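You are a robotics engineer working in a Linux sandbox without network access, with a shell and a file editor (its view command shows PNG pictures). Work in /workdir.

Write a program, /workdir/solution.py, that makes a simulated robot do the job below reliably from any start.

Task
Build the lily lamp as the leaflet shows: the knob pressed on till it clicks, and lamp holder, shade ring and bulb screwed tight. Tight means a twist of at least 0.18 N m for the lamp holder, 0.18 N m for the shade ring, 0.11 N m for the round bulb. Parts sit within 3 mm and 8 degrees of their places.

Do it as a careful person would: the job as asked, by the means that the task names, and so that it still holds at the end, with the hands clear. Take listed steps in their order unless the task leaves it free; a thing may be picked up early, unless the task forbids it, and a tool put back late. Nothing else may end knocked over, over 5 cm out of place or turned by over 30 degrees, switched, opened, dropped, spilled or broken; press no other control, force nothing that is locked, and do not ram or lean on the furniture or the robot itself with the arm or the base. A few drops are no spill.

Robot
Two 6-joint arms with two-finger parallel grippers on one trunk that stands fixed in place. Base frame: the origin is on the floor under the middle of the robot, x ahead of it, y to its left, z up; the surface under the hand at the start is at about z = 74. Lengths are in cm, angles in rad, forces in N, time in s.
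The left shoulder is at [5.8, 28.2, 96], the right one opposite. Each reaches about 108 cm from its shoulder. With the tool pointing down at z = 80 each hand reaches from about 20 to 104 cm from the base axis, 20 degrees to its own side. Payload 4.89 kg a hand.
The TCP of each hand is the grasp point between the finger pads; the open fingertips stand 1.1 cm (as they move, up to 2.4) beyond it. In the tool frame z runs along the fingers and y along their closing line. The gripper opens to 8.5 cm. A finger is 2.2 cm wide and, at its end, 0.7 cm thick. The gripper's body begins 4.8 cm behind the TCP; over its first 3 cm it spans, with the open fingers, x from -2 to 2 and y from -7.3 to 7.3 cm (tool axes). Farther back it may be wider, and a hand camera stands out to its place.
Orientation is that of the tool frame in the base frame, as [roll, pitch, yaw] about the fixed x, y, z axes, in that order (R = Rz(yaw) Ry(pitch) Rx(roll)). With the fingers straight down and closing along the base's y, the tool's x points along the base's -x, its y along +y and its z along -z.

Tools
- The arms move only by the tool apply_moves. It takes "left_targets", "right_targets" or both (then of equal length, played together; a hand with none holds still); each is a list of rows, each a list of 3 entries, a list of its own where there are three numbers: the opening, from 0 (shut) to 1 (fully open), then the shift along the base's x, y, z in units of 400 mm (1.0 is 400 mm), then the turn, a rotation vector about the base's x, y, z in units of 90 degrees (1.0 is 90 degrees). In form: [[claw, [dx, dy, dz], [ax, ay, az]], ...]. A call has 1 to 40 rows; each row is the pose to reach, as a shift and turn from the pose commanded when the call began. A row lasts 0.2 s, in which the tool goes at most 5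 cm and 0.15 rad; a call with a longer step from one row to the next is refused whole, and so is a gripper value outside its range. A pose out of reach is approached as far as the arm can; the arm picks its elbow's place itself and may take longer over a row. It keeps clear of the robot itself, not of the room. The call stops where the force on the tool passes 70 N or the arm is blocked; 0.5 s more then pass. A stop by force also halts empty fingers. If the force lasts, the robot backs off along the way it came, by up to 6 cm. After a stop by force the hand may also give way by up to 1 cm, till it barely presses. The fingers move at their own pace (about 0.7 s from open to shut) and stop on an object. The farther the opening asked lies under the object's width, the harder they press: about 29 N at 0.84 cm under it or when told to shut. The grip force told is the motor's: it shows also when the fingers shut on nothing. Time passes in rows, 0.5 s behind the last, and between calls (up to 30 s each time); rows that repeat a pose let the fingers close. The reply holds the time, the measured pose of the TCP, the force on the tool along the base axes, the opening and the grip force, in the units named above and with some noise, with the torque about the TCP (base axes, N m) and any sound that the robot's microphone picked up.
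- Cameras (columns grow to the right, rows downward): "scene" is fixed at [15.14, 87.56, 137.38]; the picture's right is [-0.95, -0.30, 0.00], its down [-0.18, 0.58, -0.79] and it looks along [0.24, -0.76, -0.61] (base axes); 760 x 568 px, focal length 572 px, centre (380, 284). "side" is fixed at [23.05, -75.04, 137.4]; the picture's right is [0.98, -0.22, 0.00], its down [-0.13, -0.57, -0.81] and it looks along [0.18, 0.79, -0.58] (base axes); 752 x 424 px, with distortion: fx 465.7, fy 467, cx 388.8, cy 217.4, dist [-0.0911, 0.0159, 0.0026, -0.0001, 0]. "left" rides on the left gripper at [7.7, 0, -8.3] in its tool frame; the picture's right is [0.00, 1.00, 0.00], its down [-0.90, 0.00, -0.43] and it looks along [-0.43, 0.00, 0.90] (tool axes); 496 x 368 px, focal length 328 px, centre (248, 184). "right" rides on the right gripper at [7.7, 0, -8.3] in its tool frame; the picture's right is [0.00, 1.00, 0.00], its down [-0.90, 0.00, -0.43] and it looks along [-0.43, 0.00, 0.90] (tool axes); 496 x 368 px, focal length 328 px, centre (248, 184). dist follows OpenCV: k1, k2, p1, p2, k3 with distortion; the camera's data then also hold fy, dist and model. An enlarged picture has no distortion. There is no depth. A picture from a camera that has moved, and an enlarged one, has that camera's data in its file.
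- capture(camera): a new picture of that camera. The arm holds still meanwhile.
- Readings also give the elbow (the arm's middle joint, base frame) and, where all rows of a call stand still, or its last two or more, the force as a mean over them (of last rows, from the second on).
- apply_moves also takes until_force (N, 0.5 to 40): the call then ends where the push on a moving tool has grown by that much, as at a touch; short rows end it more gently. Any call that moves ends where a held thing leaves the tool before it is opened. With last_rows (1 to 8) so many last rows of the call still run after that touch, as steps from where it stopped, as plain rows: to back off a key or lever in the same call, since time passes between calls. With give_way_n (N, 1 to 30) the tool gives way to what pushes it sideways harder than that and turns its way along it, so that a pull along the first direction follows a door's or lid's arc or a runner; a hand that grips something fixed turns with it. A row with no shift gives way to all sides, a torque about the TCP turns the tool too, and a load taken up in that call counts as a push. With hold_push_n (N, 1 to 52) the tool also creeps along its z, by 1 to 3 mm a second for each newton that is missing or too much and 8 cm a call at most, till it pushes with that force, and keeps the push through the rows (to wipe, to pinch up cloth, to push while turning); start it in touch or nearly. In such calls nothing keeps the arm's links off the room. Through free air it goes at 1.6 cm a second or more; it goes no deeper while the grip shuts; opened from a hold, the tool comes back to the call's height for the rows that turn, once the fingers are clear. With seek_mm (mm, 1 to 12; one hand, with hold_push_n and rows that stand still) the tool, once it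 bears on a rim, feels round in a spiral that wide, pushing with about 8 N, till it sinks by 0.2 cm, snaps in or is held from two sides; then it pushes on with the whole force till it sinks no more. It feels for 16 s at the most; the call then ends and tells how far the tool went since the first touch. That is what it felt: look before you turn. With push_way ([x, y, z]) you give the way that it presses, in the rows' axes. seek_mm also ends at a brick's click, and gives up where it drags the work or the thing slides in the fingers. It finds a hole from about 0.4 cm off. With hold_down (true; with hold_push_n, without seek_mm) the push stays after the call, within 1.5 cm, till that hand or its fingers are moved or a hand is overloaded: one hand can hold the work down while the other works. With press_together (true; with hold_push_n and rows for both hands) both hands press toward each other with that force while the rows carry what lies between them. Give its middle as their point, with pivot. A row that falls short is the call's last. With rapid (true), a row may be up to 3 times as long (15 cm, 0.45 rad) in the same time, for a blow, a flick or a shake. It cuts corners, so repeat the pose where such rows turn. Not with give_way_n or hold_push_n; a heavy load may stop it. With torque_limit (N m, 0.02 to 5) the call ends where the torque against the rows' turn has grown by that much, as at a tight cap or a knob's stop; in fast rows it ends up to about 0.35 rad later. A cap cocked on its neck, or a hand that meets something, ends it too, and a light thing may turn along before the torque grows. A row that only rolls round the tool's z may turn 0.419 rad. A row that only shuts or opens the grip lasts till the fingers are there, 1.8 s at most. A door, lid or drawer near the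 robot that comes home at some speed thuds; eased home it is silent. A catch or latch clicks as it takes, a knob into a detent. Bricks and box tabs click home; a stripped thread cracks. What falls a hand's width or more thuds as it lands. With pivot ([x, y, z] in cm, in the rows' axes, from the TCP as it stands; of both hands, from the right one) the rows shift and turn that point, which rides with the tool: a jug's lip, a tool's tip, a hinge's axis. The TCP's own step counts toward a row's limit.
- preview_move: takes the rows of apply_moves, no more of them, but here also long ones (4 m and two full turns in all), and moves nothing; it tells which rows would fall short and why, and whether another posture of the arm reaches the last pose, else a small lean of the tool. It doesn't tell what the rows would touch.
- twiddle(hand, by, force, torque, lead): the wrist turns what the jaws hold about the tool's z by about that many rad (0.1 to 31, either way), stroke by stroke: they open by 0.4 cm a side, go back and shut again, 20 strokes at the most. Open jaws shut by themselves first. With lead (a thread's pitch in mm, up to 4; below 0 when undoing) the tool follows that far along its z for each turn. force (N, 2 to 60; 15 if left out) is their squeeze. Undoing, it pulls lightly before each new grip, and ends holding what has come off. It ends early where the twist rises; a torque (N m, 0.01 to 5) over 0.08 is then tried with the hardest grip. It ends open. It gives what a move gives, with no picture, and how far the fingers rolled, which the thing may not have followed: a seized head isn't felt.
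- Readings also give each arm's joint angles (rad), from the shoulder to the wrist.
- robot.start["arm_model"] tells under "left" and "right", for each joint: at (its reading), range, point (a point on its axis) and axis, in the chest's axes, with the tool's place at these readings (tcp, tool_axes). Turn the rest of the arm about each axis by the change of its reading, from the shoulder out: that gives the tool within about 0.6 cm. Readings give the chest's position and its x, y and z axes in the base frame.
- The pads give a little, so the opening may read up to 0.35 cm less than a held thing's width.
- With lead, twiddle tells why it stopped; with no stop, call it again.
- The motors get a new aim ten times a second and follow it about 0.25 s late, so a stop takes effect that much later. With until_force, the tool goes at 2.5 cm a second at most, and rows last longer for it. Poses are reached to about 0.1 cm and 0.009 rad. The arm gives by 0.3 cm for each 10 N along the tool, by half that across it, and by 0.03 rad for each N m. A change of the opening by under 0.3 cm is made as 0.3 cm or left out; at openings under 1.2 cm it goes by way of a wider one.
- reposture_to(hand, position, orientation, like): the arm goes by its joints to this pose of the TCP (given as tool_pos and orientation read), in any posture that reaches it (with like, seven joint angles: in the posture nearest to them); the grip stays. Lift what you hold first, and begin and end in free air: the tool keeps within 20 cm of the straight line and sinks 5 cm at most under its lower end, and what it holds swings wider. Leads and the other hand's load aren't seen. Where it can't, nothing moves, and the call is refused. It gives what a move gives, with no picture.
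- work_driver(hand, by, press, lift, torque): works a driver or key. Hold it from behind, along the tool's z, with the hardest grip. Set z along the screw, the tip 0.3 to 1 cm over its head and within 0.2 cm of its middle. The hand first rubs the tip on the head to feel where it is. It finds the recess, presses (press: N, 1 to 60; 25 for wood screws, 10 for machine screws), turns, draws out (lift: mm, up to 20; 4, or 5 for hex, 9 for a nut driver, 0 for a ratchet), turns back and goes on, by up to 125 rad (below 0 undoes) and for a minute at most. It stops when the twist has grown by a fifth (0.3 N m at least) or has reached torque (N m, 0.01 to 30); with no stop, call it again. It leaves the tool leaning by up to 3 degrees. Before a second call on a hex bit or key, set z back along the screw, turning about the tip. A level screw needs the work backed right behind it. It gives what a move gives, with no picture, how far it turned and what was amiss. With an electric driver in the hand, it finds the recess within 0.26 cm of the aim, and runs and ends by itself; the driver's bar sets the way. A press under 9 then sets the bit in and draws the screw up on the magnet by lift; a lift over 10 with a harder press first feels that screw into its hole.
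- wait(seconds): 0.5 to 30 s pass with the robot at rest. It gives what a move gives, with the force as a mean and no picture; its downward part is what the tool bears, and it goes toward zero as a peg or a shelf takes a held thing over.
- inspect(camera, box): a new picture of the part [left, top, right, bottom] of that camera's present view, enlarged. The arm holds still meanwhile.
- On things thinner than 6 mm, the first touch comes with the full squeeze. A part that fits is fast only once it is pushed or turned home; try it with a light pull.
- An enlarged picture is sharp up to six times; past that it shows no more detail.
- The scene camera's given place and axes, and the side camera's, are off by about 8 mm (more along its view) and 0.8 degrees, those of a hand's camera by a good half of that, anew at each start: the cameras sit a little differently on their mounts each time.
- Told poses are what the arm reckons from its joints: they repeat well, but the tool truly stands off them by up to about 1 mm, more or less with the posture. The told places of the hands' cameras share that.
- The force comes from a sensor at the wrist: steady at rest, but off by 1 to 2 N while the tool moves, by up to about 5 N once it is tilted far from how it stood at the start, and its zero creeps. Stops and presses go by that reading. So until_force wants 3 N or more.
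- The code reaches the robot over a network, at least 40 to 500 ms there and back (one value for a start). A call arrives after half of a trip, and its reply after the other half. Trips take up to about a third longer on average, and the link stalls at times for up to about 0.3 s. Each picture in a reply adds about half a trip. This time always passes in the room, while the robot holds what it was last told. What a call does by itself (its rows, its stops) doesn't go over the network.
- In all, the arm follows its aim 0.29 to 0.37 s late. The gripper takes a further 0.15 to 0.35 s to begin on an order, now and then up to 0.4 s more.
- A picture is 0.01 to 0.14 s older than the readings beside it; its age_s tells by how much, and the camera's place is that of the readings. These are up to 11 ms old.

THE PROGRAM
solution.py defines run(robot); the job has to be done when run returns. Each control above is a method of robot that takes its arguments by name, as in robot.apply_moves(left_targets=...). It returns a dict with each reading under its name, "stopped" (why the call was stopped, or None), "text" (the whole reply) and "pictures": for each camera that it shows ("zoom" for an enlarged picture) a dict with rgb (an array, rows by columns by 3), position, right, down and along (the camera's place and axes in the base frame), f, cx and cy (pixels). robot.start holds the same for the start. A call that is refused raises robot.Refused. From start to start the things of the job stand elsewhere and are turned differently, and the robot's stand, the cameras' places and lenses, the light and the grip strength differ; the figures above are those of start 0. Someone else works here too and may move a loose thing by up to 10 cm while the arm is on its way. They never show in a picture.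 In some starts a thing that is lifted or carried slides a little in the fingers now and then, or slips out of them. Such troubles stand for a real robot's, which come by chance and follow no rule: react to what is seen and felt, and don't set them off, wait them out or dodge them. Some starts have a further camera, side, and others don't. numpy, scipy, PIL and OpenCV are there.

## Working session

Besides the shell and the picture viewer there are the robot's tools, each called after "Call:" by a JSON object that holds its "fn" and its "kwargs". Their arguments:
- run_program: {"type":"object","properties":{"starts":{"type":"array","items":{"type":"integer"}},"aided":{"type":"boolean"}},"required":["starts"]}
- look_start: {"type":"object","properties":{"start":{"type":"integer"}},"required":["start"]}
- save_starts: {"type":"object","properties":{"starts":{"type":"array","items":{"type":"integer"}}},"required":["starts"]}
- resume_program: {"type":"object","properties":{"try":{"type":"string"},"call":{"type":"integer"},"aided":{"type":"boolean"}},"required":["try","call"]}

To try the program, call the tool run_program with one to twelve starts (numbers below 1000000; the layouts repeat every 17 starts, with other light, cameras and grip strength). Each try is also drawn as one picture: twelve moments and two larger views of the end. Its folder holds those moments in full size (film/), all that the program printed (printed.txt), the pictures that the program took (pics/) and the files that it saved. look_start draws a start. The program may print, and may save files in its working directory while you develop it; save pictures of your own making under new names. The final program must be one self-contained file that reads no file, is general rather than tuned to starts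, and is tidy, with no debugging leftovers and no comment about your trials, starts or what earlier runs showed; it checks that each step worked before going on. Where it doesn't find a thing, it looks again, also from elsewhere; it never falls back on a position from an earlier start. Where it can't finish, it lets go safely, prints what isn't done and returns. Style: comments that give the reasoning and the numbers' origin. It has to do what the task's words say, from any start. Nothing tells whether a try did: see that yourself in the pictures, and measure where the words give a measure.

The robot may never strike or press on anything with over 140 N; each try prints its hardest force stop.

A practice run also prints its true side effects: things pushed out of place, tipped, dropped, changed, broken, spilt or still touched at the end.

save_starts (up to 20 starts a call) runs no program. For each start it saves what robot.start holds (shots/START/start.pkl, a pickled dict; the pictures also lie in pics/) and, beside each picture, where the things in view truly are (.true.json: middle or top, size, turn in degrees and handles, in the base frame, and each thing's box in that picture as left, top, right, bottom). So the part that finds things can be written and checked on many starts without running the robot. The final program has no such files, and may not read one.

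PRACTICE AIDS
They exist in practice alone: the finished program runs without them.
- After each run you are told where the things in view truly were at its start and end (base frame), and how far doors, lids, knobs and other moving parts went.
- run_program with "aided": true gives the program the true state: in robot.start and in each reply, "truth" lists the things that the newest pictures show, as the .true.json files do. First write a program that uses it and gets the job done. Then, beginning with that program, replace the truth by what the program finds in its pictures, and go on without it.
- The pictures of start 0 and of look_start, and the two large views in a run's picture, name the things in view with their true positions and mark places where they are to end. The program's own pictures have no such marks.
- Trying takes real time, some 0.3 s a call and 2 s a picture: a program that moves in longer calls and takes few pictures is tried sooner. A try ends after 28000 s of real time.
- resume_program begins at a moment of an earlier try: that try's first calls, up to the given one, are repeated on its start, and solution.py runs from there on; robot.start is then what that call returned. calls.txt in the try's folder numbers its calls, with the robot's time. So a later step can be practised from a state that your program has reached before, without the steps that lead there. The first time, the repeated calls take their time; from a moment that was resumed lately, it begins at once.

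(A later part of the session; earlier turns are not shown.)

```bash
cd /workdir; python3 -c "
import json,glob,pickle
for s in range(8,17):
    d=pickle.load(open(f'shots/{s}/start.pkl','rb'))
    print('---',s, list(d['pictures'].keys()), d['left_tool_pos'], d['right_tool_pos'], d['pictures']['scene']['position'])
    seen={}
    for f in sorted(glob.glob(f'shots/{s}/pics/*.true.json')):
        for t in json.load(open(f))['things']:
            seen[(t['name'],str(t.get('centre')))]=t
    for k,t in sorted(seen.items()):
        if 'size' not in t: print(t); continue
        print('  ',t['name'].ljust(20),t['centre'],'yaw',t['yaw'],'tilt',t['tilt'], {a:b for a,b in t.items() if a not in ('name','centre','size','yaw','tilt','foot_top_z','box')} or '')
"
```

```text
--- 8 ['scene', 'right', 'left', 'side'] [69.54, 26.13, 99.47] [60.66, -32.34, 109.99] [ 88.64 -33.44 171.34]
   dimmer knob          [27.1, 21.8, 74.8] yaw 66.0 tilt 0 
   green star calyx     [56.5, 13.0, 75.5] yaw -90.0 tilt 0 
   lamp foot            [49.0, 0.0, 82.4] yaw -90.0 tilt 0 
   lamp holder          [36.6, -14.4, 77.3] yaw -76.0 tilt 0 
   large petal whorl    [53.0, 32.2, 76.8] yaw -94.0 tilt 0 
   lily lamp leaflet    [74.9, 5.5, 87.3] yaw -88.0 tilt 0 
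   medium petal whorl   [53.0, -18.5, 77.1] yaw -90.0 tilt 0 
{'name': 'red lead', 'centre': [56.7, -54.5, 74.3], 'corners': [[51.8, -50.0, 74.2], [52.2, -59.1, 74.2], [65.4, -58.1, 74.7], [65.4, -50.9, 74.7]], 'top_z': 74.7, 'box': [536, 336, 606, 405]}
   red plug             [67.6, -50.9, 74.7] yaw -90.0 tilt 90 
   round bulb           [36.5, 3.7, 76.5] yaw 9.0 tilt 71 
   small petal whorl    [39.0, -42.5, 77.3] yaw 24.0 tilt 0 
   stem leaf            [32.5, 24.5, 76.2] yaw -90.0 tilt 0 
   stem leaf            [35.2, 40.5, 76.2] yaw 56.0 tilt 0 
   stem sleeve          [34.5, 12.9, 76.3] yaw 95.0 tilt 0 
   stem sleeve          [38.9, 18.5, 76.3] yaw 167.0 tilt 0 
   stem sleeve          [39.4, 24.7, 76.3] yaw 96.0 tilt 0 
--- 9 ['scene', 'right', 'left', 'side'] [53.34, 17.26, 106.82] [48.61, -37.02, 99.46] [ 96.59  38.15 157.97]
   dimmer knob          [49.4, 20.8, 75.7] yaw 21.0 tilt 0 
   green star calyx     [66.5, 13.0, 75.5] yaw -90.0 tilt 0 
   lamp foot            [59.0, 0.0, 82.4] yaw -90.0 tilt 0 
   lamp holder          [45.6, 3.2, 77.3] yaw -158.0 tilt 0 
   lamp work board      [56.0, 0.0, 75.2] yaw -90.0 tilt 0 
   large petal whorl    [61.0, 31.5, 76.8] yaw -90.0 tilt 0 
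   medium petal whorl   [63.0, -18.5, 77.1] yaw -90.0 tilt 0 
{'name': 'red lead', 'centre': [66.7, -54.5, 74.3], 'corners': [[61.8, -50.0, 74.2], [62.2, -59.1, 74.2], [75.4, -58.1, 74.7], [75.4, -50.9, 74.7]], 'top_z': 74.7}
   round bulb           [50.7, -21.0, 76.5] yaw -13.0 tilt 71 
   shade ring           [46.4, 14.5, 75.5] yaw -80.0 tilt 0 
   small petal whorl    [45.9, -39.8, 77.3] yaw 128.0 tilt 0 
   stem leaf            [41.0, 22.2, 76.2] yaw 164.0 tilt 0 
   stem leaf            [42.3, 35.8, 76.2] yaw 24.0 tilt 0 
   stem sleeve          [35.4, 9.6, 75.1] yaw 95.0 tilt 90 
   stem sleeve          [37.1, -5.1, 75.4] yaw -164.0 tilt 0 
   stem sleeve          [46.2, -3.2, 76.3] yaw -5.0 tilt 0 
--- 10 ['scene', 'right', 'left', 'side'] [67.91, 29.48, 107.27] [52.72, -18.97, 104.84] [  7.42 -35.31 163.11]
   dimmer knob          [38.2, 18.4, 75.7] yaw -175.0 tilt 0 
   green star calyx     [56.5, 21.3, 75.5] yaw -90.0 tilt 0 
   lamp foot            [49.0, 8.3, 82.4] yaw -90.0 tilt 0 
   lamp holder          [40.4, -9.5, 77.3] yaw 78.0 tilt 0 
   large petal whorl    [51.0, 39.8, 76.8] yaw -90.0 tilt 0 
   lily lamp leaflet    [75.4, 20.3, 87.3] yaw -89.0 tilt 0 
   medium petal whorl   [53.0, -10.2, 77.1] yaw -90.0 tilt 0 
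{'name': 'red lead', 'centre': [56.7, -44.5, 74.3], 'corners': [[51.8, -40.0, 74.2], [52.2, -49.2, 74.2], [65.4, -48.1, 74.7], [65.4, -40.9, 74.7]], 'top_z': 74.7, 'box': [143, 415, 215, 447]}
   round bulb           [32.4, -26.9, 76.5] yaw -19.0 tilt 71 
   shade ring           [30.5, -18.8, 75.5] yaw -153.0 tilt 0 
   small petal whorl    [43.0, -26.2, 77.3] yaw -90.0 tilt 0 
   stem leaf            [30.8, 33.8, 76.2] yaw 177.0 tilt 0 
   stem leaf            [35.0, 43.6, 76.2] yaw 114.0 tilt 0 
   stem sleeve          [25.4, 25.1, 75.1] yaw 75.0 tilt 90 
   stem sleeve          [26.3, 7.2, 75.1] yaw 92.0 tilt 90 
   stem sleeve          [37.8, 9.7, 76.3] yaw 3.0 tilt 0 
--- 11 ['scene', 'right', 'left', 'side'] [54.99, 10.93, 106.85] [55.14, -50.17, 99.86] [ 52.64  72.04 153.29]
   dimmer knob          [27.4, 8.9, 75.2] yaw 162.0 tilt 29 
   green star calyx     [56.5, 13.0, 75.5] yaw -90.0 tilt 0 
   lamp foot            [44.2, -0.1, 82.4] yaw -3.0 tilt 0 
   lamp holder          [28.8, -4.3, 77.3] yaw 133.0 tilt 0 
   large petal whorl    [51.0, 31.5, 76.8] yaw -90.0 tilt 0 
   medium petal whorl   [53.0, -18.5, 77.1] yaw -90.0 tilt 0 
{'name': 'red lead', 'centre': [56.7, -54.5, 74.3], 'corners': [[51.8, -50.0, 74.2], [52.2, -59.1, 74.2], [65.4, -58.1, 74.7], [65.4, -50.9, 74.7]], 'top_z': 74.7, 'box': [583, 154, 638, 221]}
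   red plug             [67.6, -50.9, 74.7] yaw -90.0 tilt 90 
   round bulb           [51.1, -34.1, 76.5] yaw -167.0 tilt 71 
   shade ring           [29.0, -12.4, 75.5] yaw 51.0 tilt 0 
   small petal whorl    [38.7, -36.4, 77.3] yaw -13.0 tilt 0 
   stem leaf            [31.5, 40.1, 76.2] yaw 85.0 tilt 0 
   stem leaf            [32.5, 24.5, 76.2] yaw -90.0 tilt 0 
   stem sleeve          [33.1, 5.1, 76.3] yaw 162.0 tilt 0 
   stem sleeve          [38.0, 9.6, 76.3] yaw 134.0 tilt 0 
   stem sleeve          [40.5, -15.0, 76.3] yaw -6.0 tilt 0 
--- 12 ['scene', 'right', 'left', 'side'] [54.7, 25.45, 105.75] [54.04, -14.8, 100.81] [ 19.18  78.7  155.13]
   dimmer knob          [42.9, 29.2, 75.7] yaw 27.0 tilt 0 
   green star calyx     [61.0, 24.0, 75.5] yaw -90.0 tilt 0 
   lamp foot            [53.6, 11.0, 82.4] yaw -90.0 tilt 0 
   lamp holder          [41.5, 22.3, 77.3] yaw -103.0 tilt 0 
   lamp work board      [50.6, 11.0, 75.2] yaw -90.0 tilt 0 
   large petal whorl    [55.4, 42.5, 76.8] yaw -90.0 tilt 0 
   lily lamp leaflet    [82.2, 12.6, 87.3] yaw -98.0 tilt 0 
   medium petal whorl   [57.7, -7.5, 77.1] yaw -90.0 tilt 0 
   round bulb           [39.1, -19.5, 76.5] yaw 36.0 tilt 71 
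   shade ring           [41.2, 4.7, 75.5] yaw -33.0 tilt 0 
   small petal whorl    [44.4, -32.8, 77.2] yaw 22.0 tilt 17 
   stem leaf            [33.6, 19.7, 76.2] yaw -81.0 tilt 0 
   stem leaf            [39.0, 54.4, 75.1] yaw -167.0 tilt 35 
   stem sleeve          [31.0, 8.2, 75.1] yaw -93.0 tilt 90 
   stem sleeve          [41.3, 14.8, 76.3] yaw -71.0 tilt 0 
   stem sleeve          [52.1, 24.5, 76.3] yaw 66.0 tilt 0 
--- 13 ['scene', 'right', 'left', 'side'] [62.79, 31.89, 103.47] [60.12, -14.72, 110.12] [ 14.68  -4.34 183.24]
   dimmer knob          [37.6, -6.0, 75.7] yaw 176.0 tilt 0 
   green star calyx     [51.5, 18.0, 75.5] yaw -90.0 tilt 0 
   lamp foot            [44.0, 5.0, 82.4] yaw -90.0 tilt 0 
   lamp holder          [31.3, -10.2, 77.3] yaw 93.0 tilt 0 
   lamp work board      [41.0, 5.0, 75.2] yaw -90.0 tilt 0 
   large petal whorl    [46.0, 36.5, 76.8] yaw -90.0 tilt 0 
   lily lamp leaflet    [69.8, 3.2, 87.3] yaw -89.0 tilt 0 
   medium petal whorl   [48.0, -13.5, 77.1] yaw -90.0 tilt 0 
   round bulb           [26.9, -3.8, 76.5] yaw -17.0 tilt 71 
   shade ring           [24.2, -26.7, 75.5] yaw 27.0 tilt 0 
   small petal whorl    [44.5, -32.7, 77.3] yaw -2.0 tilt 0 
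   stem leaf            [25.3, 25.2, 75.8] yaw -3.0 tilt 6 
   stem leaf            [29.0, 43.9, 76.2] yaw 126.0 tilt 0 
   stem sleeve          [25.4, 9.9, 76.3] yaw 24.0 tilt 0 
   stem sleeve          [30.2, 34.6, 76.3] yaw -101.0 tilt 0 
   stem sleeve          [42.4, 22.4, 76.3] yaw -153.0 tilt 0 
--- 14 ['scene', 'right', 'left', 'side'] [52.33, 20.2, 105.15] [59.33, -28.42, 99.76] [ 89.25 -10.16 163.24]
   dimmer knob          [37.4, 5.9, 75.7] yaw 89.0 tilt 0 
   green star calyx     [56.5, 23.0, 75.5] yaw -90.0 tilt 0 
   lamp foot            [49.0, 10.0, 82.4] yaw -90.0 tilt 0 
   lamp holder          [28.8, 18.2, 77.3] yaw 104.0 tilt 0 
   large petal whorl    [51.0, 41.5, 76.8] yaw -90.0 tilt 0 
   medium petal whorl   [53.0, -8.5, 77.1] yaw -90.0 tilt 0 
{'name': 'red lead', 'centre': [56.7, -44.5, 74.3], 'corners': [[51.8, -40.0, 74.2], [52.2, -49.2, 74.2], [65.4, -48.1, 74.7], [65.4, -40.9, 74.7]], 'top_z': 74.7, 'box': [561, 125, 608, 181]}
   red plug             [67.6, -40.9, 74.7] yaw -90.0 tilt 90 
   round bulb           [51.8, -27.1, 76.5] yaw -147.0 tilt 71 
   shade ring           [27.5, -12.6, 75.2] yaw 159.0 tilt 18 
   small petal whorl    [35.7, -26.0, 77.3] yaw -171.0 tilt 0 
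   stem leaf            [31.8, 33.0, 76.2] yaw 135.0 tilt 0 
   stem leaf            [32.5, 46.4, 76.2] yaw -90.0 tilt 0 
   stem sleeve          [26.0, 7.0, 75.1] yaw 96.0 tilt 90 
   stem sleeve          [28.7, -4.2, 76.3] yaw 7.0 tilt 0 
   stem sleeve          [38.5, 46.6, 76.3] yaw -106.0 tilt 0 
--- 15 ['scene', 'right', 'left', 'side'] [68.86, 32.81, 102.44] [59.62, -26.2, 104.25] [ 14.77  81.29 151.86]
   dimmer knob          [35.7, -5.1, 75.7] yaw -14.0 tilt 0 
   green star calyx     [51.5, 23.0, 75.5] yaw -90.0 tilt 0 
   lamp foot            [44.0, 10.0, 82.4] yaw -90.0 tilt 0 
   lamp holder          [25.9, 13.2, 77.3] yaw 171.0 tilt 0 
   large petal whorl    [46.0, 41.5, 76.8] yaw -90.0 tilt 0 
   lily lamp leaflet    [72.2, 8.0, 87.3] yaw -99.0 tilt 0 
   medium petal whorl   [48.0, -8.5, 77.1] yaw -90.0 tilt 0 
   red plug             [62.6, -40.9, 74.7] yaw -90.0 tilt 90 
   round bulb           [28.9, -23.9, 76.5] yaw -120.0 tilt 71 
   shade ring           [22.6, -17.6, 75.2] yaw 76.0 tilt 19 
   small petal whorl    [44.1, -26.9, 77.3] yaw -172.0 tilt 0 
   stem leaf            [27.2, 49.8, 76.2] yaw 45.0 tilt 0 
   stem leaf            [28.2, 33.2, 76.2] yaw 127.0 tilt 0 
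   stem sleeve          [24.0, 7.3, 76.3] yaw 154.0 tilt 0 
   stem sleeve          [30.7, 8.3, 76.3] yaw 11.0 tilt 0 
   stem sleeve          [33.6, 19.8, 76.3] yaw -162.0 tilt 0 
--- 16 ['scene', 'right', 'left', 'side'] [68.06, 34.01, 104.84] [65.63, -18.59, 104.98] [  5.79  68.44 148.09]
   dimmer knob          [36.7, 3.8, 75.7] yaw 144.0 tilt 0 
   green star calyx     [56.2, 17.9, 75.5] yaw -90.0 tilt 0 
   lamp foot            [48.8, 4.9, 82.4] yaw -90.0 tilt 0 
   lamp holder          [33.8, -3.3, 77.3] yaw 169.0 tilt 0 
   large petal whorl    [50.6, 36.4, 76.8] yaw -90.0 tilt 0 
   lily lamp leaflet    [75.6, -0.2, 87.3] yaw -93.0 tilt 0 
   medium petal whorl   [52.8, -13.6, 77.1] yaw -90.0 tilt 0 
   red plug             [67.6, -45.9, 74.7] yaw -90.0 tilt 90 
   round bulb           [27.5, 10.4, 76.1] yaw -158.0 tilt 59 
   shade ring           [31.5, -28.8, 75.5] yaw 43.0 tilt 0 
   small petal whorl    [50.0, -34.2, 77.3] yaw -81.0 tilt 0 
   stem leaf            [29.2, 26.1, 76.2] yaw -166.0 tilt 0 
   stem leaf            [30.5, 37.5, 76.2] yaw -70.0 tilt 0 
   stem sleeve          [39.4, -4.7, 76.3] yaw 29.0 tilt 0 
   stem sleeve          [40.4, 16.2, 76.3] yaw 17.0 tilt 0 
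   stem sleeve          [46.9, 23.3, 76.3] yaw 63.0 tilt 0 
```

View /workdir/v/scenes0.png

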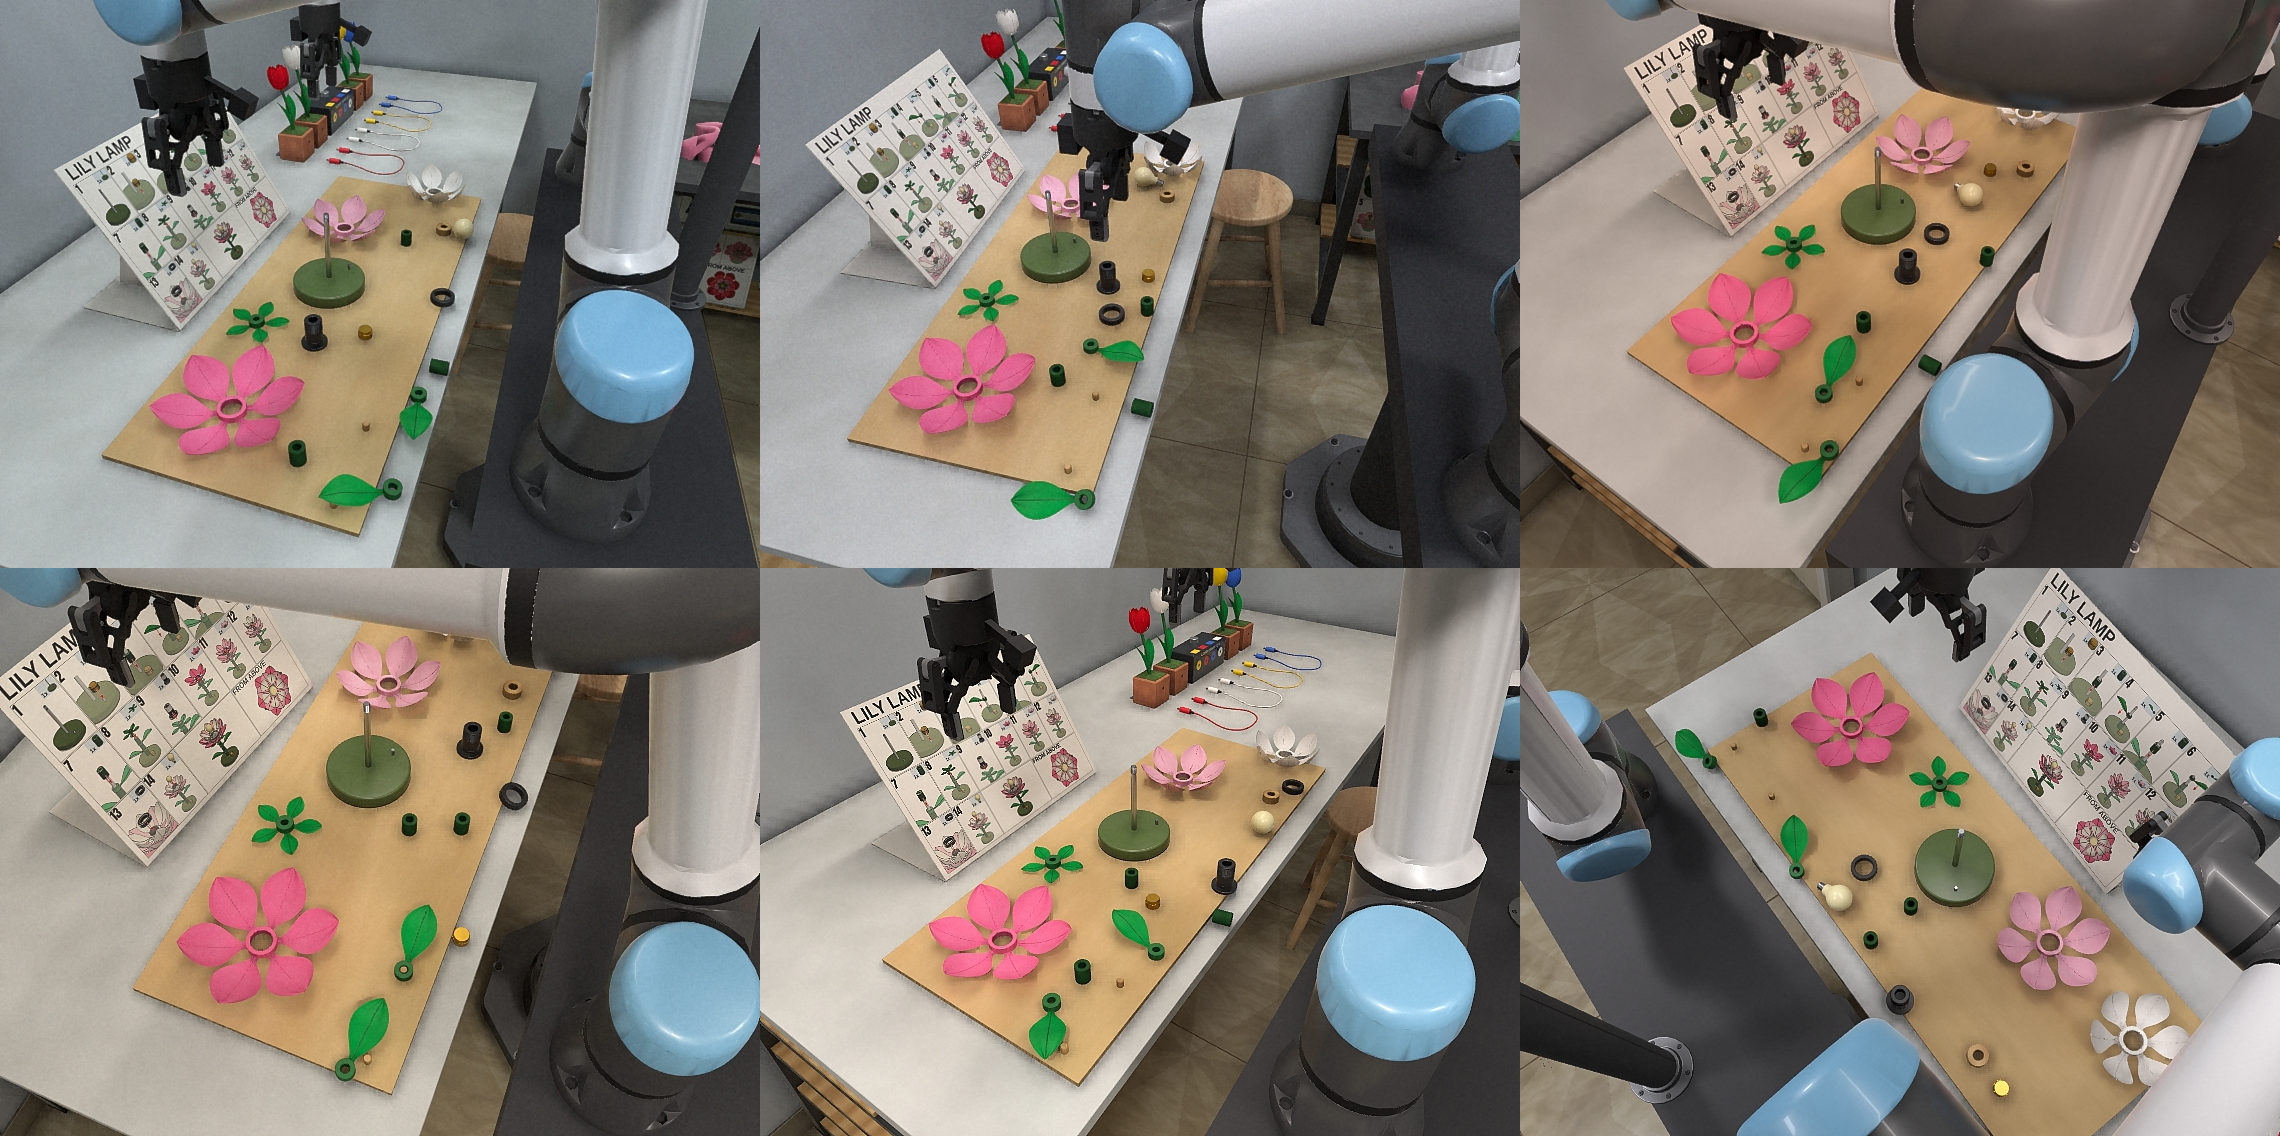

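View /workdir/v/scenes1.png

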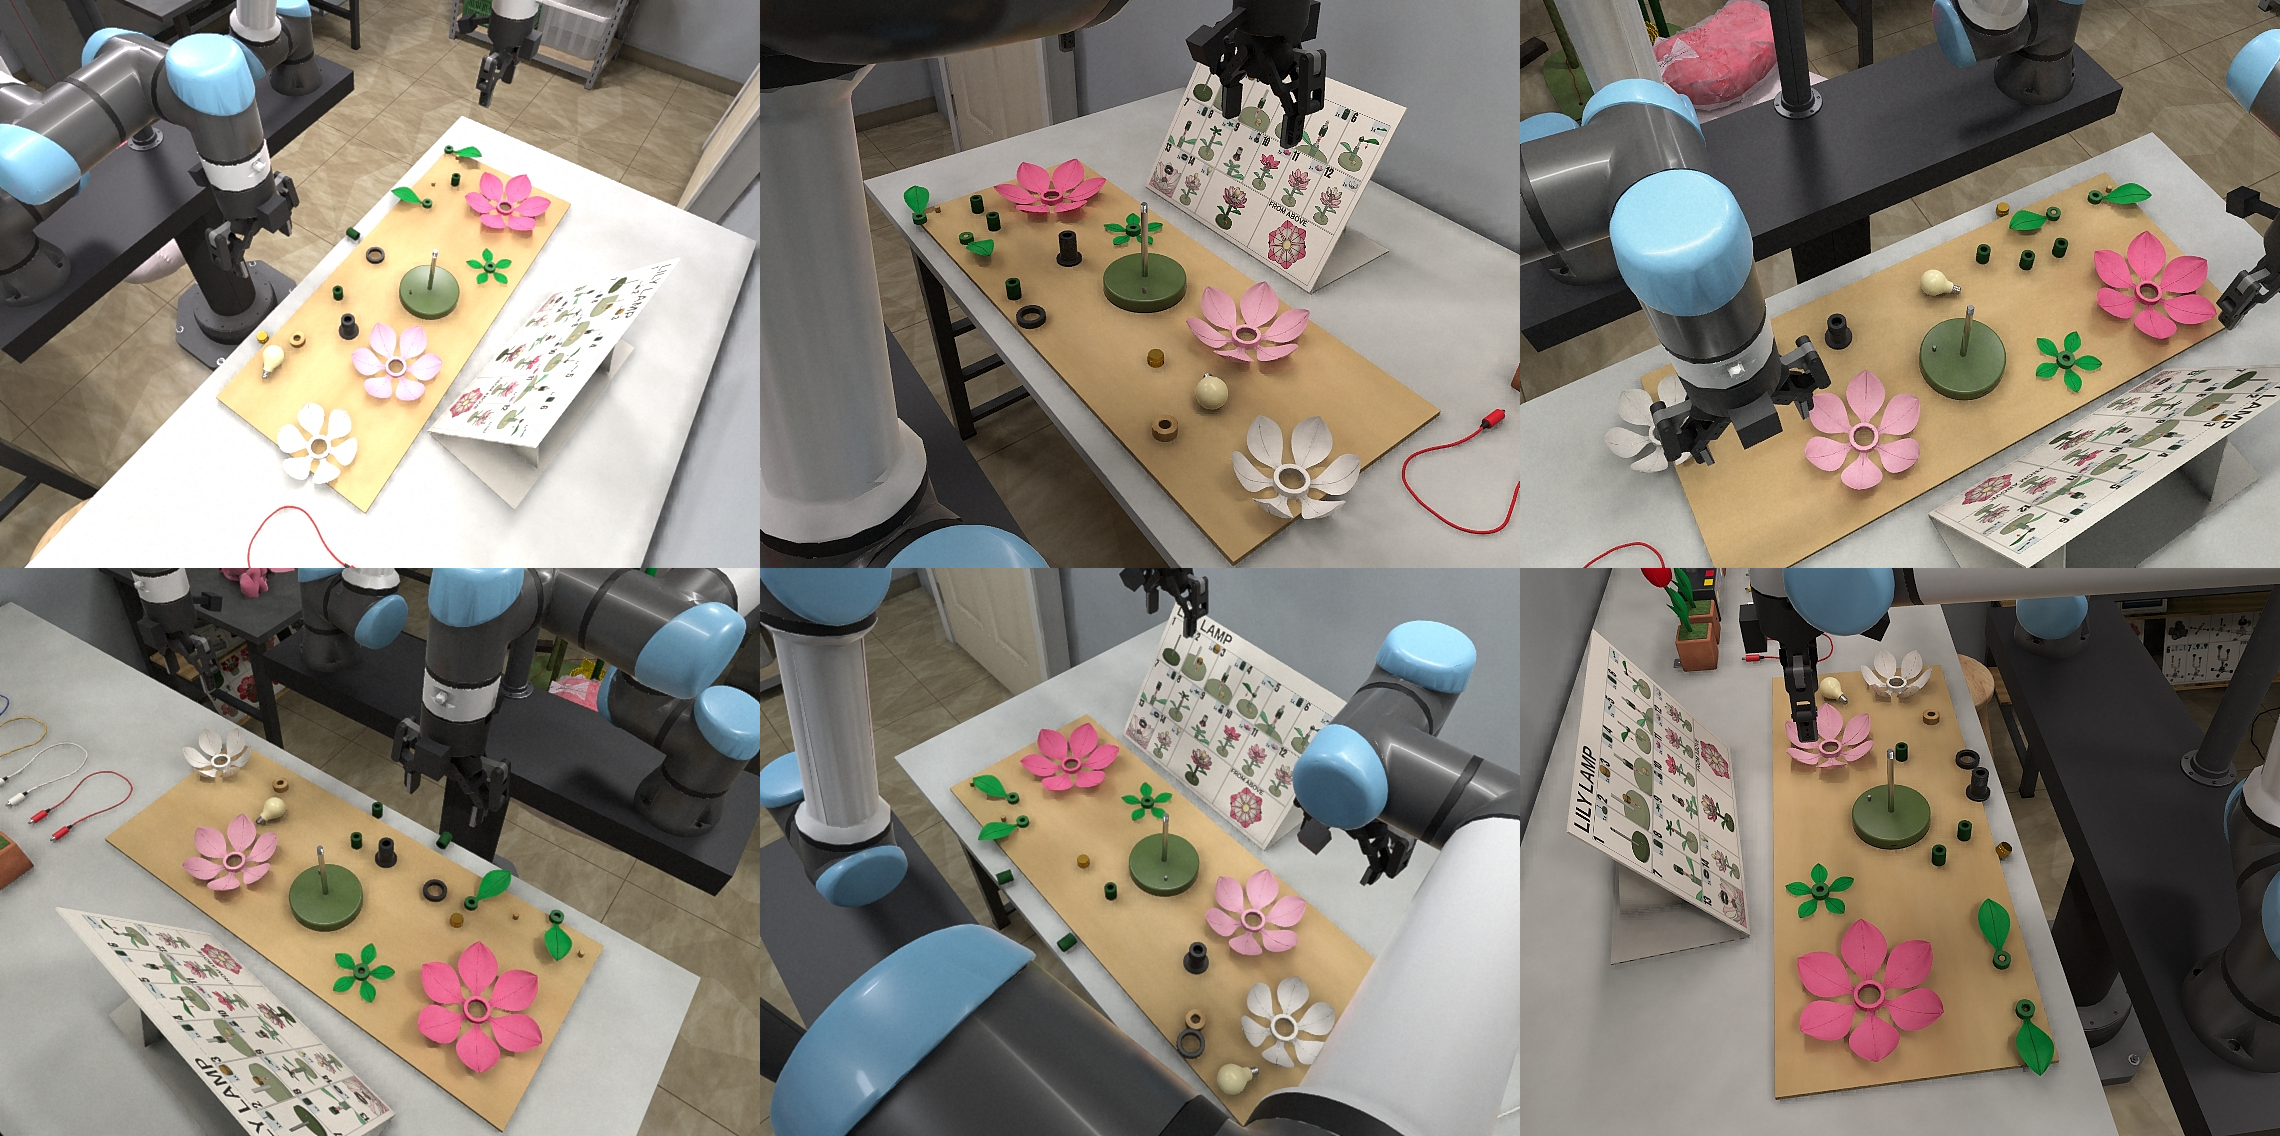

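View /workdir/v/scenes2.png

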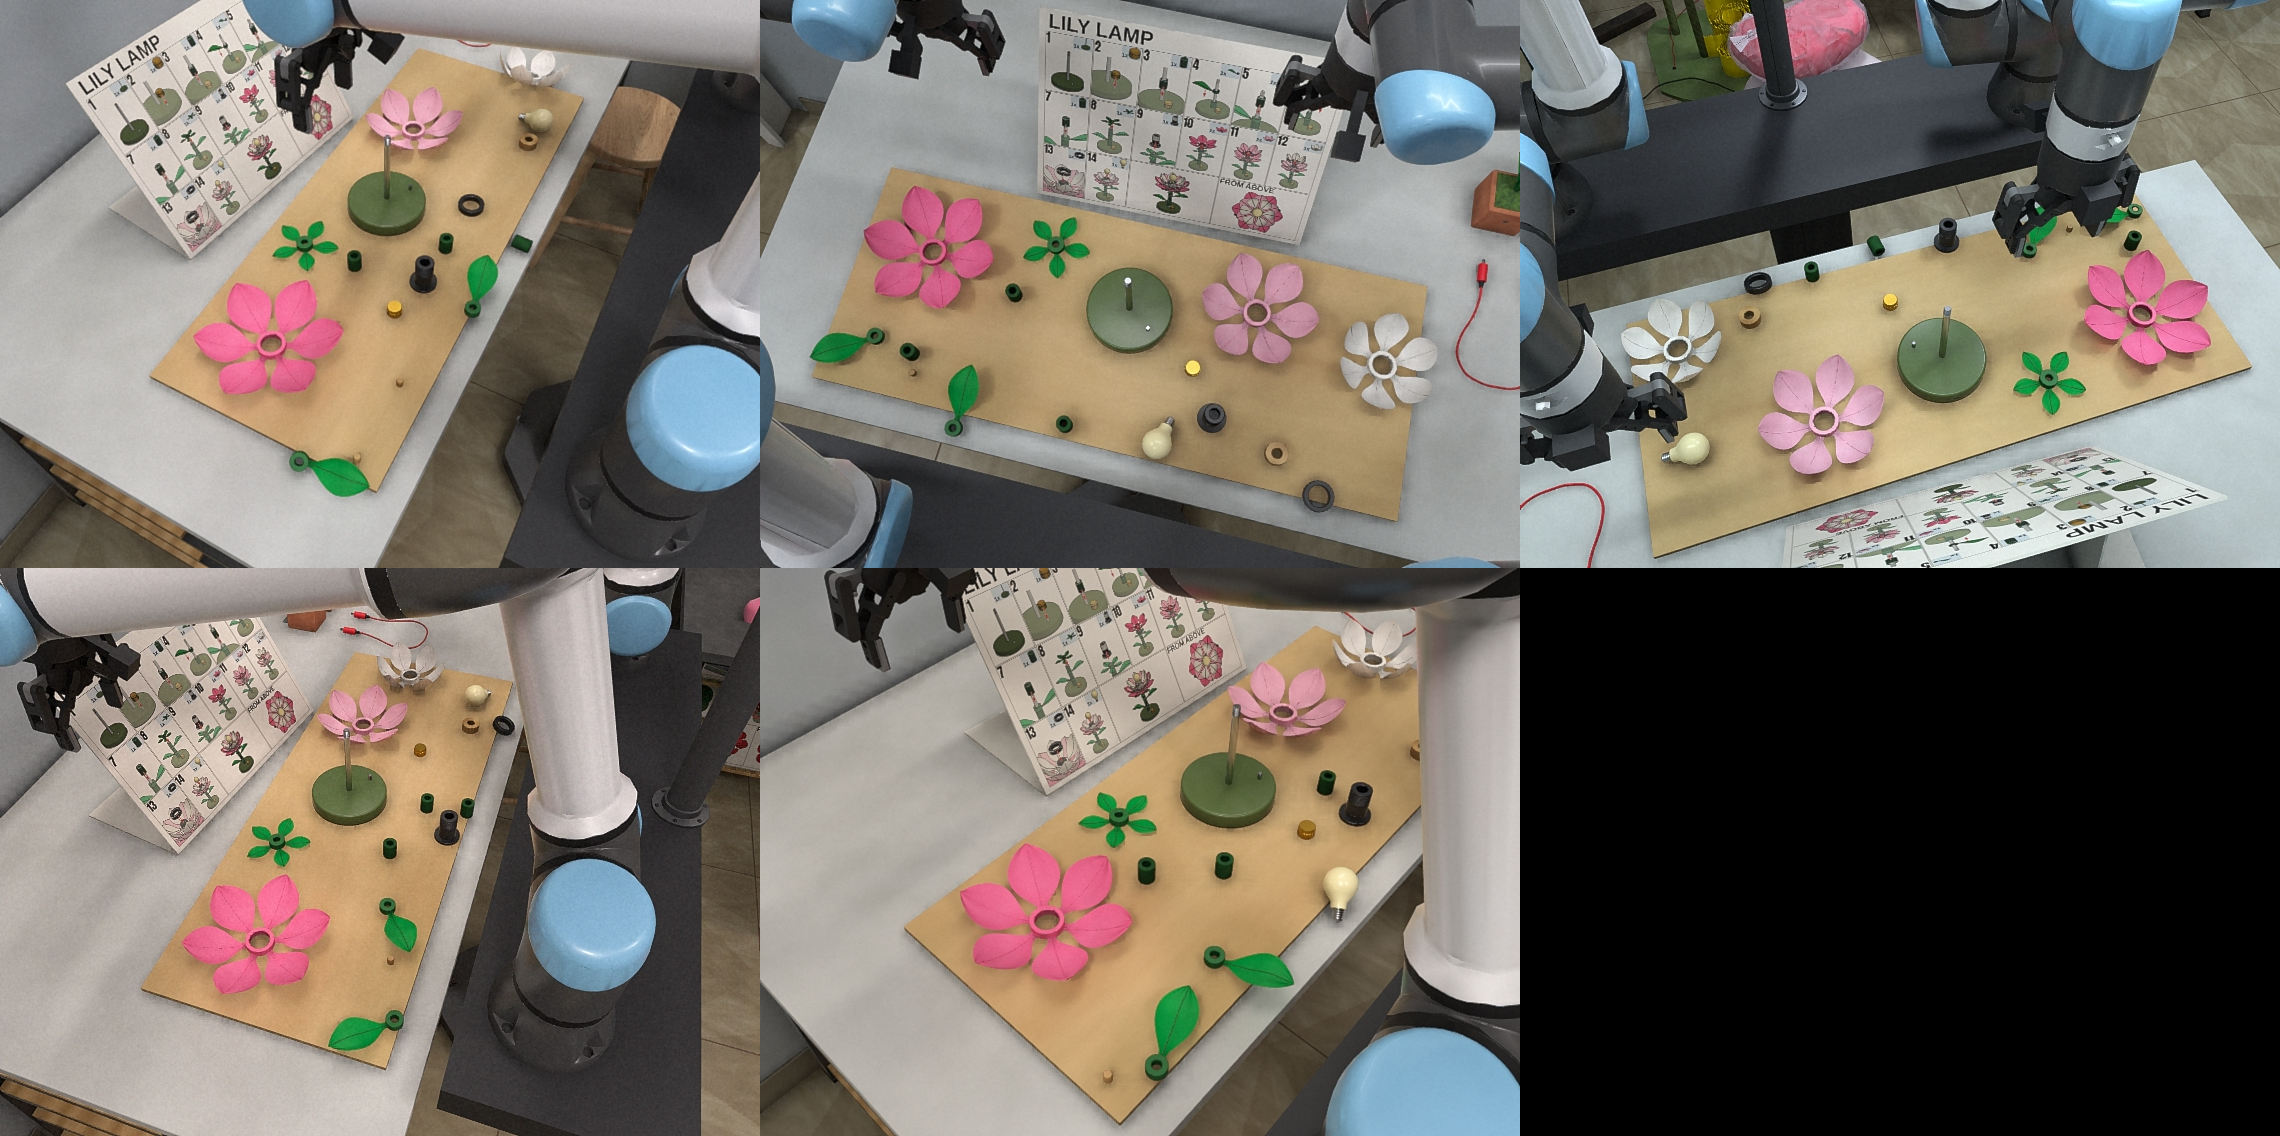

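```bash
cd /workdir; cat > solution.py <<'EOF'
import numpy as np
from PIL import Image
def run(robot):
    print([m for m in dir(robot) if not m.startswith('_')])
    r = robot.apply_moves(right_targets=[[1,[0,-0.1*i,0],[0,0,0]] for i in range(1,5)])
    print(r['text']); print(r.keys(), r['pictures'].keys())
    boxes = [[270,0,590,240],[275,20,395,110],[370,30,490,120],[470,40,590,130],[275,85,395,175],[365,95,485,185],[460,105,580,195],[275,130,395,220],[360,145,480,235],[440,155,560,245]]
    for i,b in enumerate(boxes):
        r = robot.inspect(camera='scene', box=b)
        p = r['pictures']['zoom']
        print(p['rgb'].shape, {k:v for k,v in p.items() if k!='rgb'})
        Image.fromarray(p['rgb']).save(f'leaf{i}.png')
    print(r['text'])
EOF
```

```text
(no output)
```

Call:
{"fn": "run_program", "kwargs": {"starts": [13], "aided": true}}

```text
start 13: the program ran to its end; ended at 10 s after 11 calls; force stops 0; side effects: none; picture: runs/002_start13/film.png
truly, at the start (base frame, cm): lamp foot middle [44.0, 5.0, 82.4], turned -90.0 degrees; stem sleeve middle [25.4, 9.9, 76.3], turned 24.0 degrees; stem leaf middle [29.0, 43.9, 76.2], turned 126.0 degrees; stem sleeve middle [42.4, 22.4, 76.3], turned -153.0 degrees; stem leaf middle [25.3, 25.2, 75.8], turned -3.0 degrees; stem sleeve middle [30.2, 34.6, 76.3], turned -101.0 degrees; green star calyx middle [51.5, 18.0, 75.5], turned -90.0 degrees; large petal whorl middle [46.0, 36.5, 76.8], turned -90.0 degrees; medium petal whorl middle [48.0, -13.5, 77.1], turned -90.0 degrees; small petal whorl middle [44.5, -32.7, 77.3], turned -2.0 degrees; lamp holder middle [31.3, -10.2, 77.3], turned 93.0 degrees; shade ring middle [24.2, -26.7, 75.5], turned 27.0 degrees; round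 bulb middle [26.9, -3.8, 76.5], turned -17.0 degrees; dimmer knob middle [37.6, -6.0, 75.7], turned 176.0 degrees; lily lamp leaflet middle [69.8, 3.2, 87.3], turned -89.0 degrees; lamp work board middle [41.0, 5.0, 75.2], turned -90.0 degrees
truly, at the end (base frame, cm): lamp foot middle [44.0, 5.0, 82.4], turned -90.0 degrees; stem sleeve middle [25.4, 9.9, 76.3], turned 24.0 degrees; stem leaf middle [29.0, 43.9, 76.2], turned 126.0 degrees; stem sleeve middle [42.4, 22.4, 76.3], turned -153.0 degrees; stem leaf middle [25.3, 25.2, 75.8], turned -3.0 degrees; stem sleeve middle [30.2, 34.6, 76.3], turned -101.0 degrees; green star calyx middle [51.5, 18.0, 75.5], turned -90.0 degrees; large petal whorl middle [46.0, 36.5, 76.8], turned -90.0 degrees; medium petal whorl middle [48.0, -13.5, 77.1], turned -90.0 degrees; small petal whorl middle [44.5, -32.7, 77.3], turned -2.0 degrees; lamp holder middle [31.3, -10.2, 77.3], turned 93.0 degrees; shade ring middle [24.2, -26.7, 75.5], turned 27.0 degrees; round bulb middle [26.9, -3.8, 76.5], turned -17.0 degrees; dimmer knob middle [37.6, -6.0, 75.7], turned 176.0 degrees; lily lamp leaflet middle [69.8, 3.2, 87.3], turned -89.0 degrees; red plug middle [62.6, -45.9, 74.7], turned -90.0 degrees
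-4.34, 183.24]), 'right': array([ 0.2253, -0.9743,  0.    ]), 'down': array([-0.929 , -0.2148, -0.3015]), 'along': array([ 0.2937,  0.0679, -0.9535]), 'f': 1747.4, 'cx': 261.7, 'cy': 672.1, 'age_s': 0.071}
(568, 760, 3) {'position': array([ 14.68,  -4.34, 183.24]), 'right': array([ 0.2253, -0.9743,  0.    ]), 'down': array([-0.929 , -0.2148, -0.3015]), 'along': array([ 0.2937,  0.0679, -0.9535]), 'f': 4659.8, 'cx': 664.0, 'cy': 1666.1, 'age_s': 0.093}
(568, 760, 3) {'position': array([ 14.68,  -4.34, 183.24]), 'right': array([ 0.2253, -0.9743,  0.    ]), 'down': array([-0.929 , -0.2148, -0.3015]), 'along': array([ 0.2937,  0.0679, -0.9535]), 'f': 4659.8, 'cx': 64.4, 'cy': 1603.0, 'age_s': 0.089}
(568, 760, 3) {'position': array([ 14.68,  -4.34, 183.24]), 'right': array([ 0.2253, -0.9743,  0.    ]), 'down': array([-0.929 , -0.2148, -0.3015]), 'along': array([ 0.2937,  0.0679, -0.9535]), 'f': 4659.8, 'cx': -566.7, 'cy': 1539.9, 'age_s': 0.075}
(568, 760, 3) {'position': array([ 14.68,  -4.34, 183.24]), 'right': array([ 0.2253, -0.9743,  0.    ]), 'down': array([-0.929 , -0.2148, -0.3015]), 'along': array([ 0.2937,  0.0679, -0.9535]), 'f': 4659.8, 'cx': 664.0, 'cy': 1255.9, 'age_s': 0.071}
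(568, 760, 3) {'position': array([ 14.68,  -4.34, 183.24]), 'right': array([ 0.2253, -0.9743,  0.    ]), 'down': array([-0.929 , -0.2148, -0.3015]), 'along': array([ 0.2937,  0.0679, -0.9535]), 'f': 4659.8, 'cx': 96.0, 'cy': 1192.8, 'age_s': 0.097}
(568, 760, 3) {'position': array([ 14.68,  -4.34, 183.24]), 'right': array([ 0.2253, -0.9743,  0.    ]), 'down': array([-0.929 , -0.2148, -0.3015]), 'along': array([ 0.2937,  0.0679, -0.9535]), 'f': 4659.8, 'cx': -503.6, 'cy': 1129.7, 'age_s': 0.097}
(568, 760, 3) {'position': array([ 14.68,  -4.34, 183.24]), 'right': array([ 0.2253, -0.9743,  0.    ]), 'down': array([-0.929 , -0.2148, -0.3015]), 'along': array([ 0.2937,  0.0679, -0.9535]), 'f': 4659.8, 'cx': 664.0, 'cy': 971.9, 'age_s': 0.093}
(568, 760, 3) {'position': array([ 14.68,  -4.34, 183.24]), 'right': array([ 0.2253, -0.9743,  0.    ]), 'down': array([-0.929 , -0.2148, -0.3015]), 'along': array([ 0.2937,  0.0679, -0.9535]), 'f': 4659.8, 'cx': 127.6, 'cy': 877.2, 'age_s': 0.099}
(568, 760, 3) {'position': array([ 14.68,  -4.34, 183.24]), 'right': array([ 0.2253, -0.9743,  0.    ]), 'down': array([-0.929 , -0.2148, -0.3015]), 'along': array([ 0.2937,  0.0679, -0.9535]), 'f': 4659.8, 'cx': -377.3, 'cy': 814.1, 'age_s': 0.082}
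6.31 times; it has an f, cx and cy of its own
```

```bash
cd /workdir; ls -R runs/002_start13; head -c 2500 runs/002_start13/printed.txt; cat runs/002_start13/calls.txt | cut -c1-200; python3 -c "
from PIL import Image
ims=[Image.open(f'runs/002_start13/leaf{i}.png') for i in range(1,10)]
W=Image.new('RGB',(760*3,568*3))
for i,im in enumerate(ims): W.paste(im,((i%3)*760,(i//3)*568))
W.save('v/leaf.png')
"
```

```text
runs/002_start13:
calls.txt
film
film.png
leaf0.png
leaf1.png
leaf2.png
leaf3.png
leaf4.png
leaf5.png
leaf6.png
leaf7.png
leaf8.png
leaf9.png
pics
printed.txt
solution.py

runs/002_start13/film:
00_0s.png
01_0s.png
02_0s.png
03_5s.png
04_5s.png
05_5s.png
06_5s.png
07_5s.png
08_5s.png
09_10s.png
10_10s.png
11_10s.png

runs/002_start13/pics:
000_left.json
000_left.png
000_right.json
000_right.png
000_scene.json
000_scene.png
000_side.json
000_side.png
002_zoom.json
002_zoom.png
003_zoom.json
003_zoom.png
004_zoom.json
004_zoom.png
005_zoom.json
005_zoom.png
006_zoom.json
006_zoom.png
008_zoom.json
008_zoom.png
009_zoom.json
009_zoom.png
010_zoom.json
010_zoom.png
011_zoom.json
011_zoom.png
012_zoom.json
012_zoom.png
['Refused', 'start']
t: 1.6
left_tool_pos: [62.8, 31.88, 103.46]
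left_orientation: [-3.142, 0.0, -3.141]
left_contact_force: [-0.2, 0.4, -0.1]
left_moment: [-0.07, -0.04, 0.0]
left_finger_gap: 8.53
left_grasp_force: 0.0
left_joint angles: [-0.058, 0.194, 0.0, 1.635, 1.829, 1.571, -0.058]
left_elbow: [14.2, 41.8, 137.68]
right_tool_pos: [60.17, -30.77, 110.09]
right_orientation: [3.138, 0.002, -3.14]
right_contact_force: [0.0, 0.5, 0.0]
right_moment: [-0.07, 0.0, -0.01]
right_finger_gap: 8.53
right_grasp_force: 0.0
right_joint angles: [-0.042, 0.11, 0.0, 1.562, 1.674, 1.567, -0.044]
right_elbow: [10.69, -41.5, 138.21]
right joints allow a turn about the tool's z of: [2.967, -2.967]
chest position: [0.0, 0.02, 96.0]
chest axes: [[1.0, -0.0001, 0.0], [0.0001, 1.0, -0.0001], [0.0, 0.0001, 1.0]]
dict_keys(['stopped', 'text', 't', 'left_tool_pos', 'left_orientation', 'left_contact_force', 'left_moment', 'left_finger_gap', 'left_grasp_force', 'left_joint angles', 'left_elbow', 'right_tool_pos', 'right_orientation', 'right_contact_force', 'right_moment', 'right_finger_gap', 'right_grasp_force', 'right_joint angles', 'right_elbow', "right joints allow a turn about the tool's z of", 'chest position', 'chest axes', 'truth', 'pictures']) dict_keys([])
(568, 760, 3) {'position': array([ 14.68,  -4.34, 183.24]), 'right': array([ 0.2253, -0.9743,  0.    ]), 'down': array([-0.929 , -0.2148, -0.3015]), 'along': array([ 0.2937,  0.0679, -0.9535]), 'f': 1747.4, 'cx': 261.7, 'cy': 672.1, 'age_s': 0.071}
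(568, 760, 3) {'position': array([ 14.68,  -4.34, 183.24]), 'right': array([ 0.2253, -0.9743,  0.    ]), 'down': array([-0.929 , -0.2148, -0.3015]), 'along': array([ 0.2937,  0.0679, -0.9535]), 'f': 4659.8, 'cx': 664.0, 'cy': 1666.1, 'age_s': 0.093}
(568, 760, 3) {'position': array([ 14.68,  -4.34, 183.24]), 'right': array([ 0.2253, -0.9743,  0.    ]), 'down': array([-0.929 , -0.2148, -0.3015]), 'along': array([ 0.2937,  0.0679, -0.9535]), 'f': 4659.8, 'cx': 64.4, 'cy': 1603.0, 'age_s': 0.089}
(568, 760, 3) {'position': array([ 14.68,  -4.34, 183.24]), 'right': array([ 0.2253, -0.9743,  0.    ]), 'down': array([-0.929 , -0.2148, -0.3015]), 'along': array([ 0.2937,  0.0679, -0.9535]), 'f': 4659.8, 'cx': -566.7, 'cy': 1539.9, 'age_s': 0.075}
(568, 760, 3) {'position': array([ 14.68,  -4.34, 183.24]), 'right': array([ 0.2253, -0.9743,  0.    ]), 'down': array([-0.929 , -0.2148, -0.3015]), 'along': array([ 0.2937,  0.0679, -0.9535]), 'f': 4659.8, 'cx': 664.0, 'cy': 1255.9, 'age_s'1 1.6 s apply_moves
2 1.9 s inspect
3 2.9 s inspect
4 3.7 s inspect
5 4.5 s inspect
6 5.3 s inspect
7 6.1 s inspect
8 6.9 s inspect
9 7.7 s inspect
10 8.5 s inspect
11 9.3 s inspect
```

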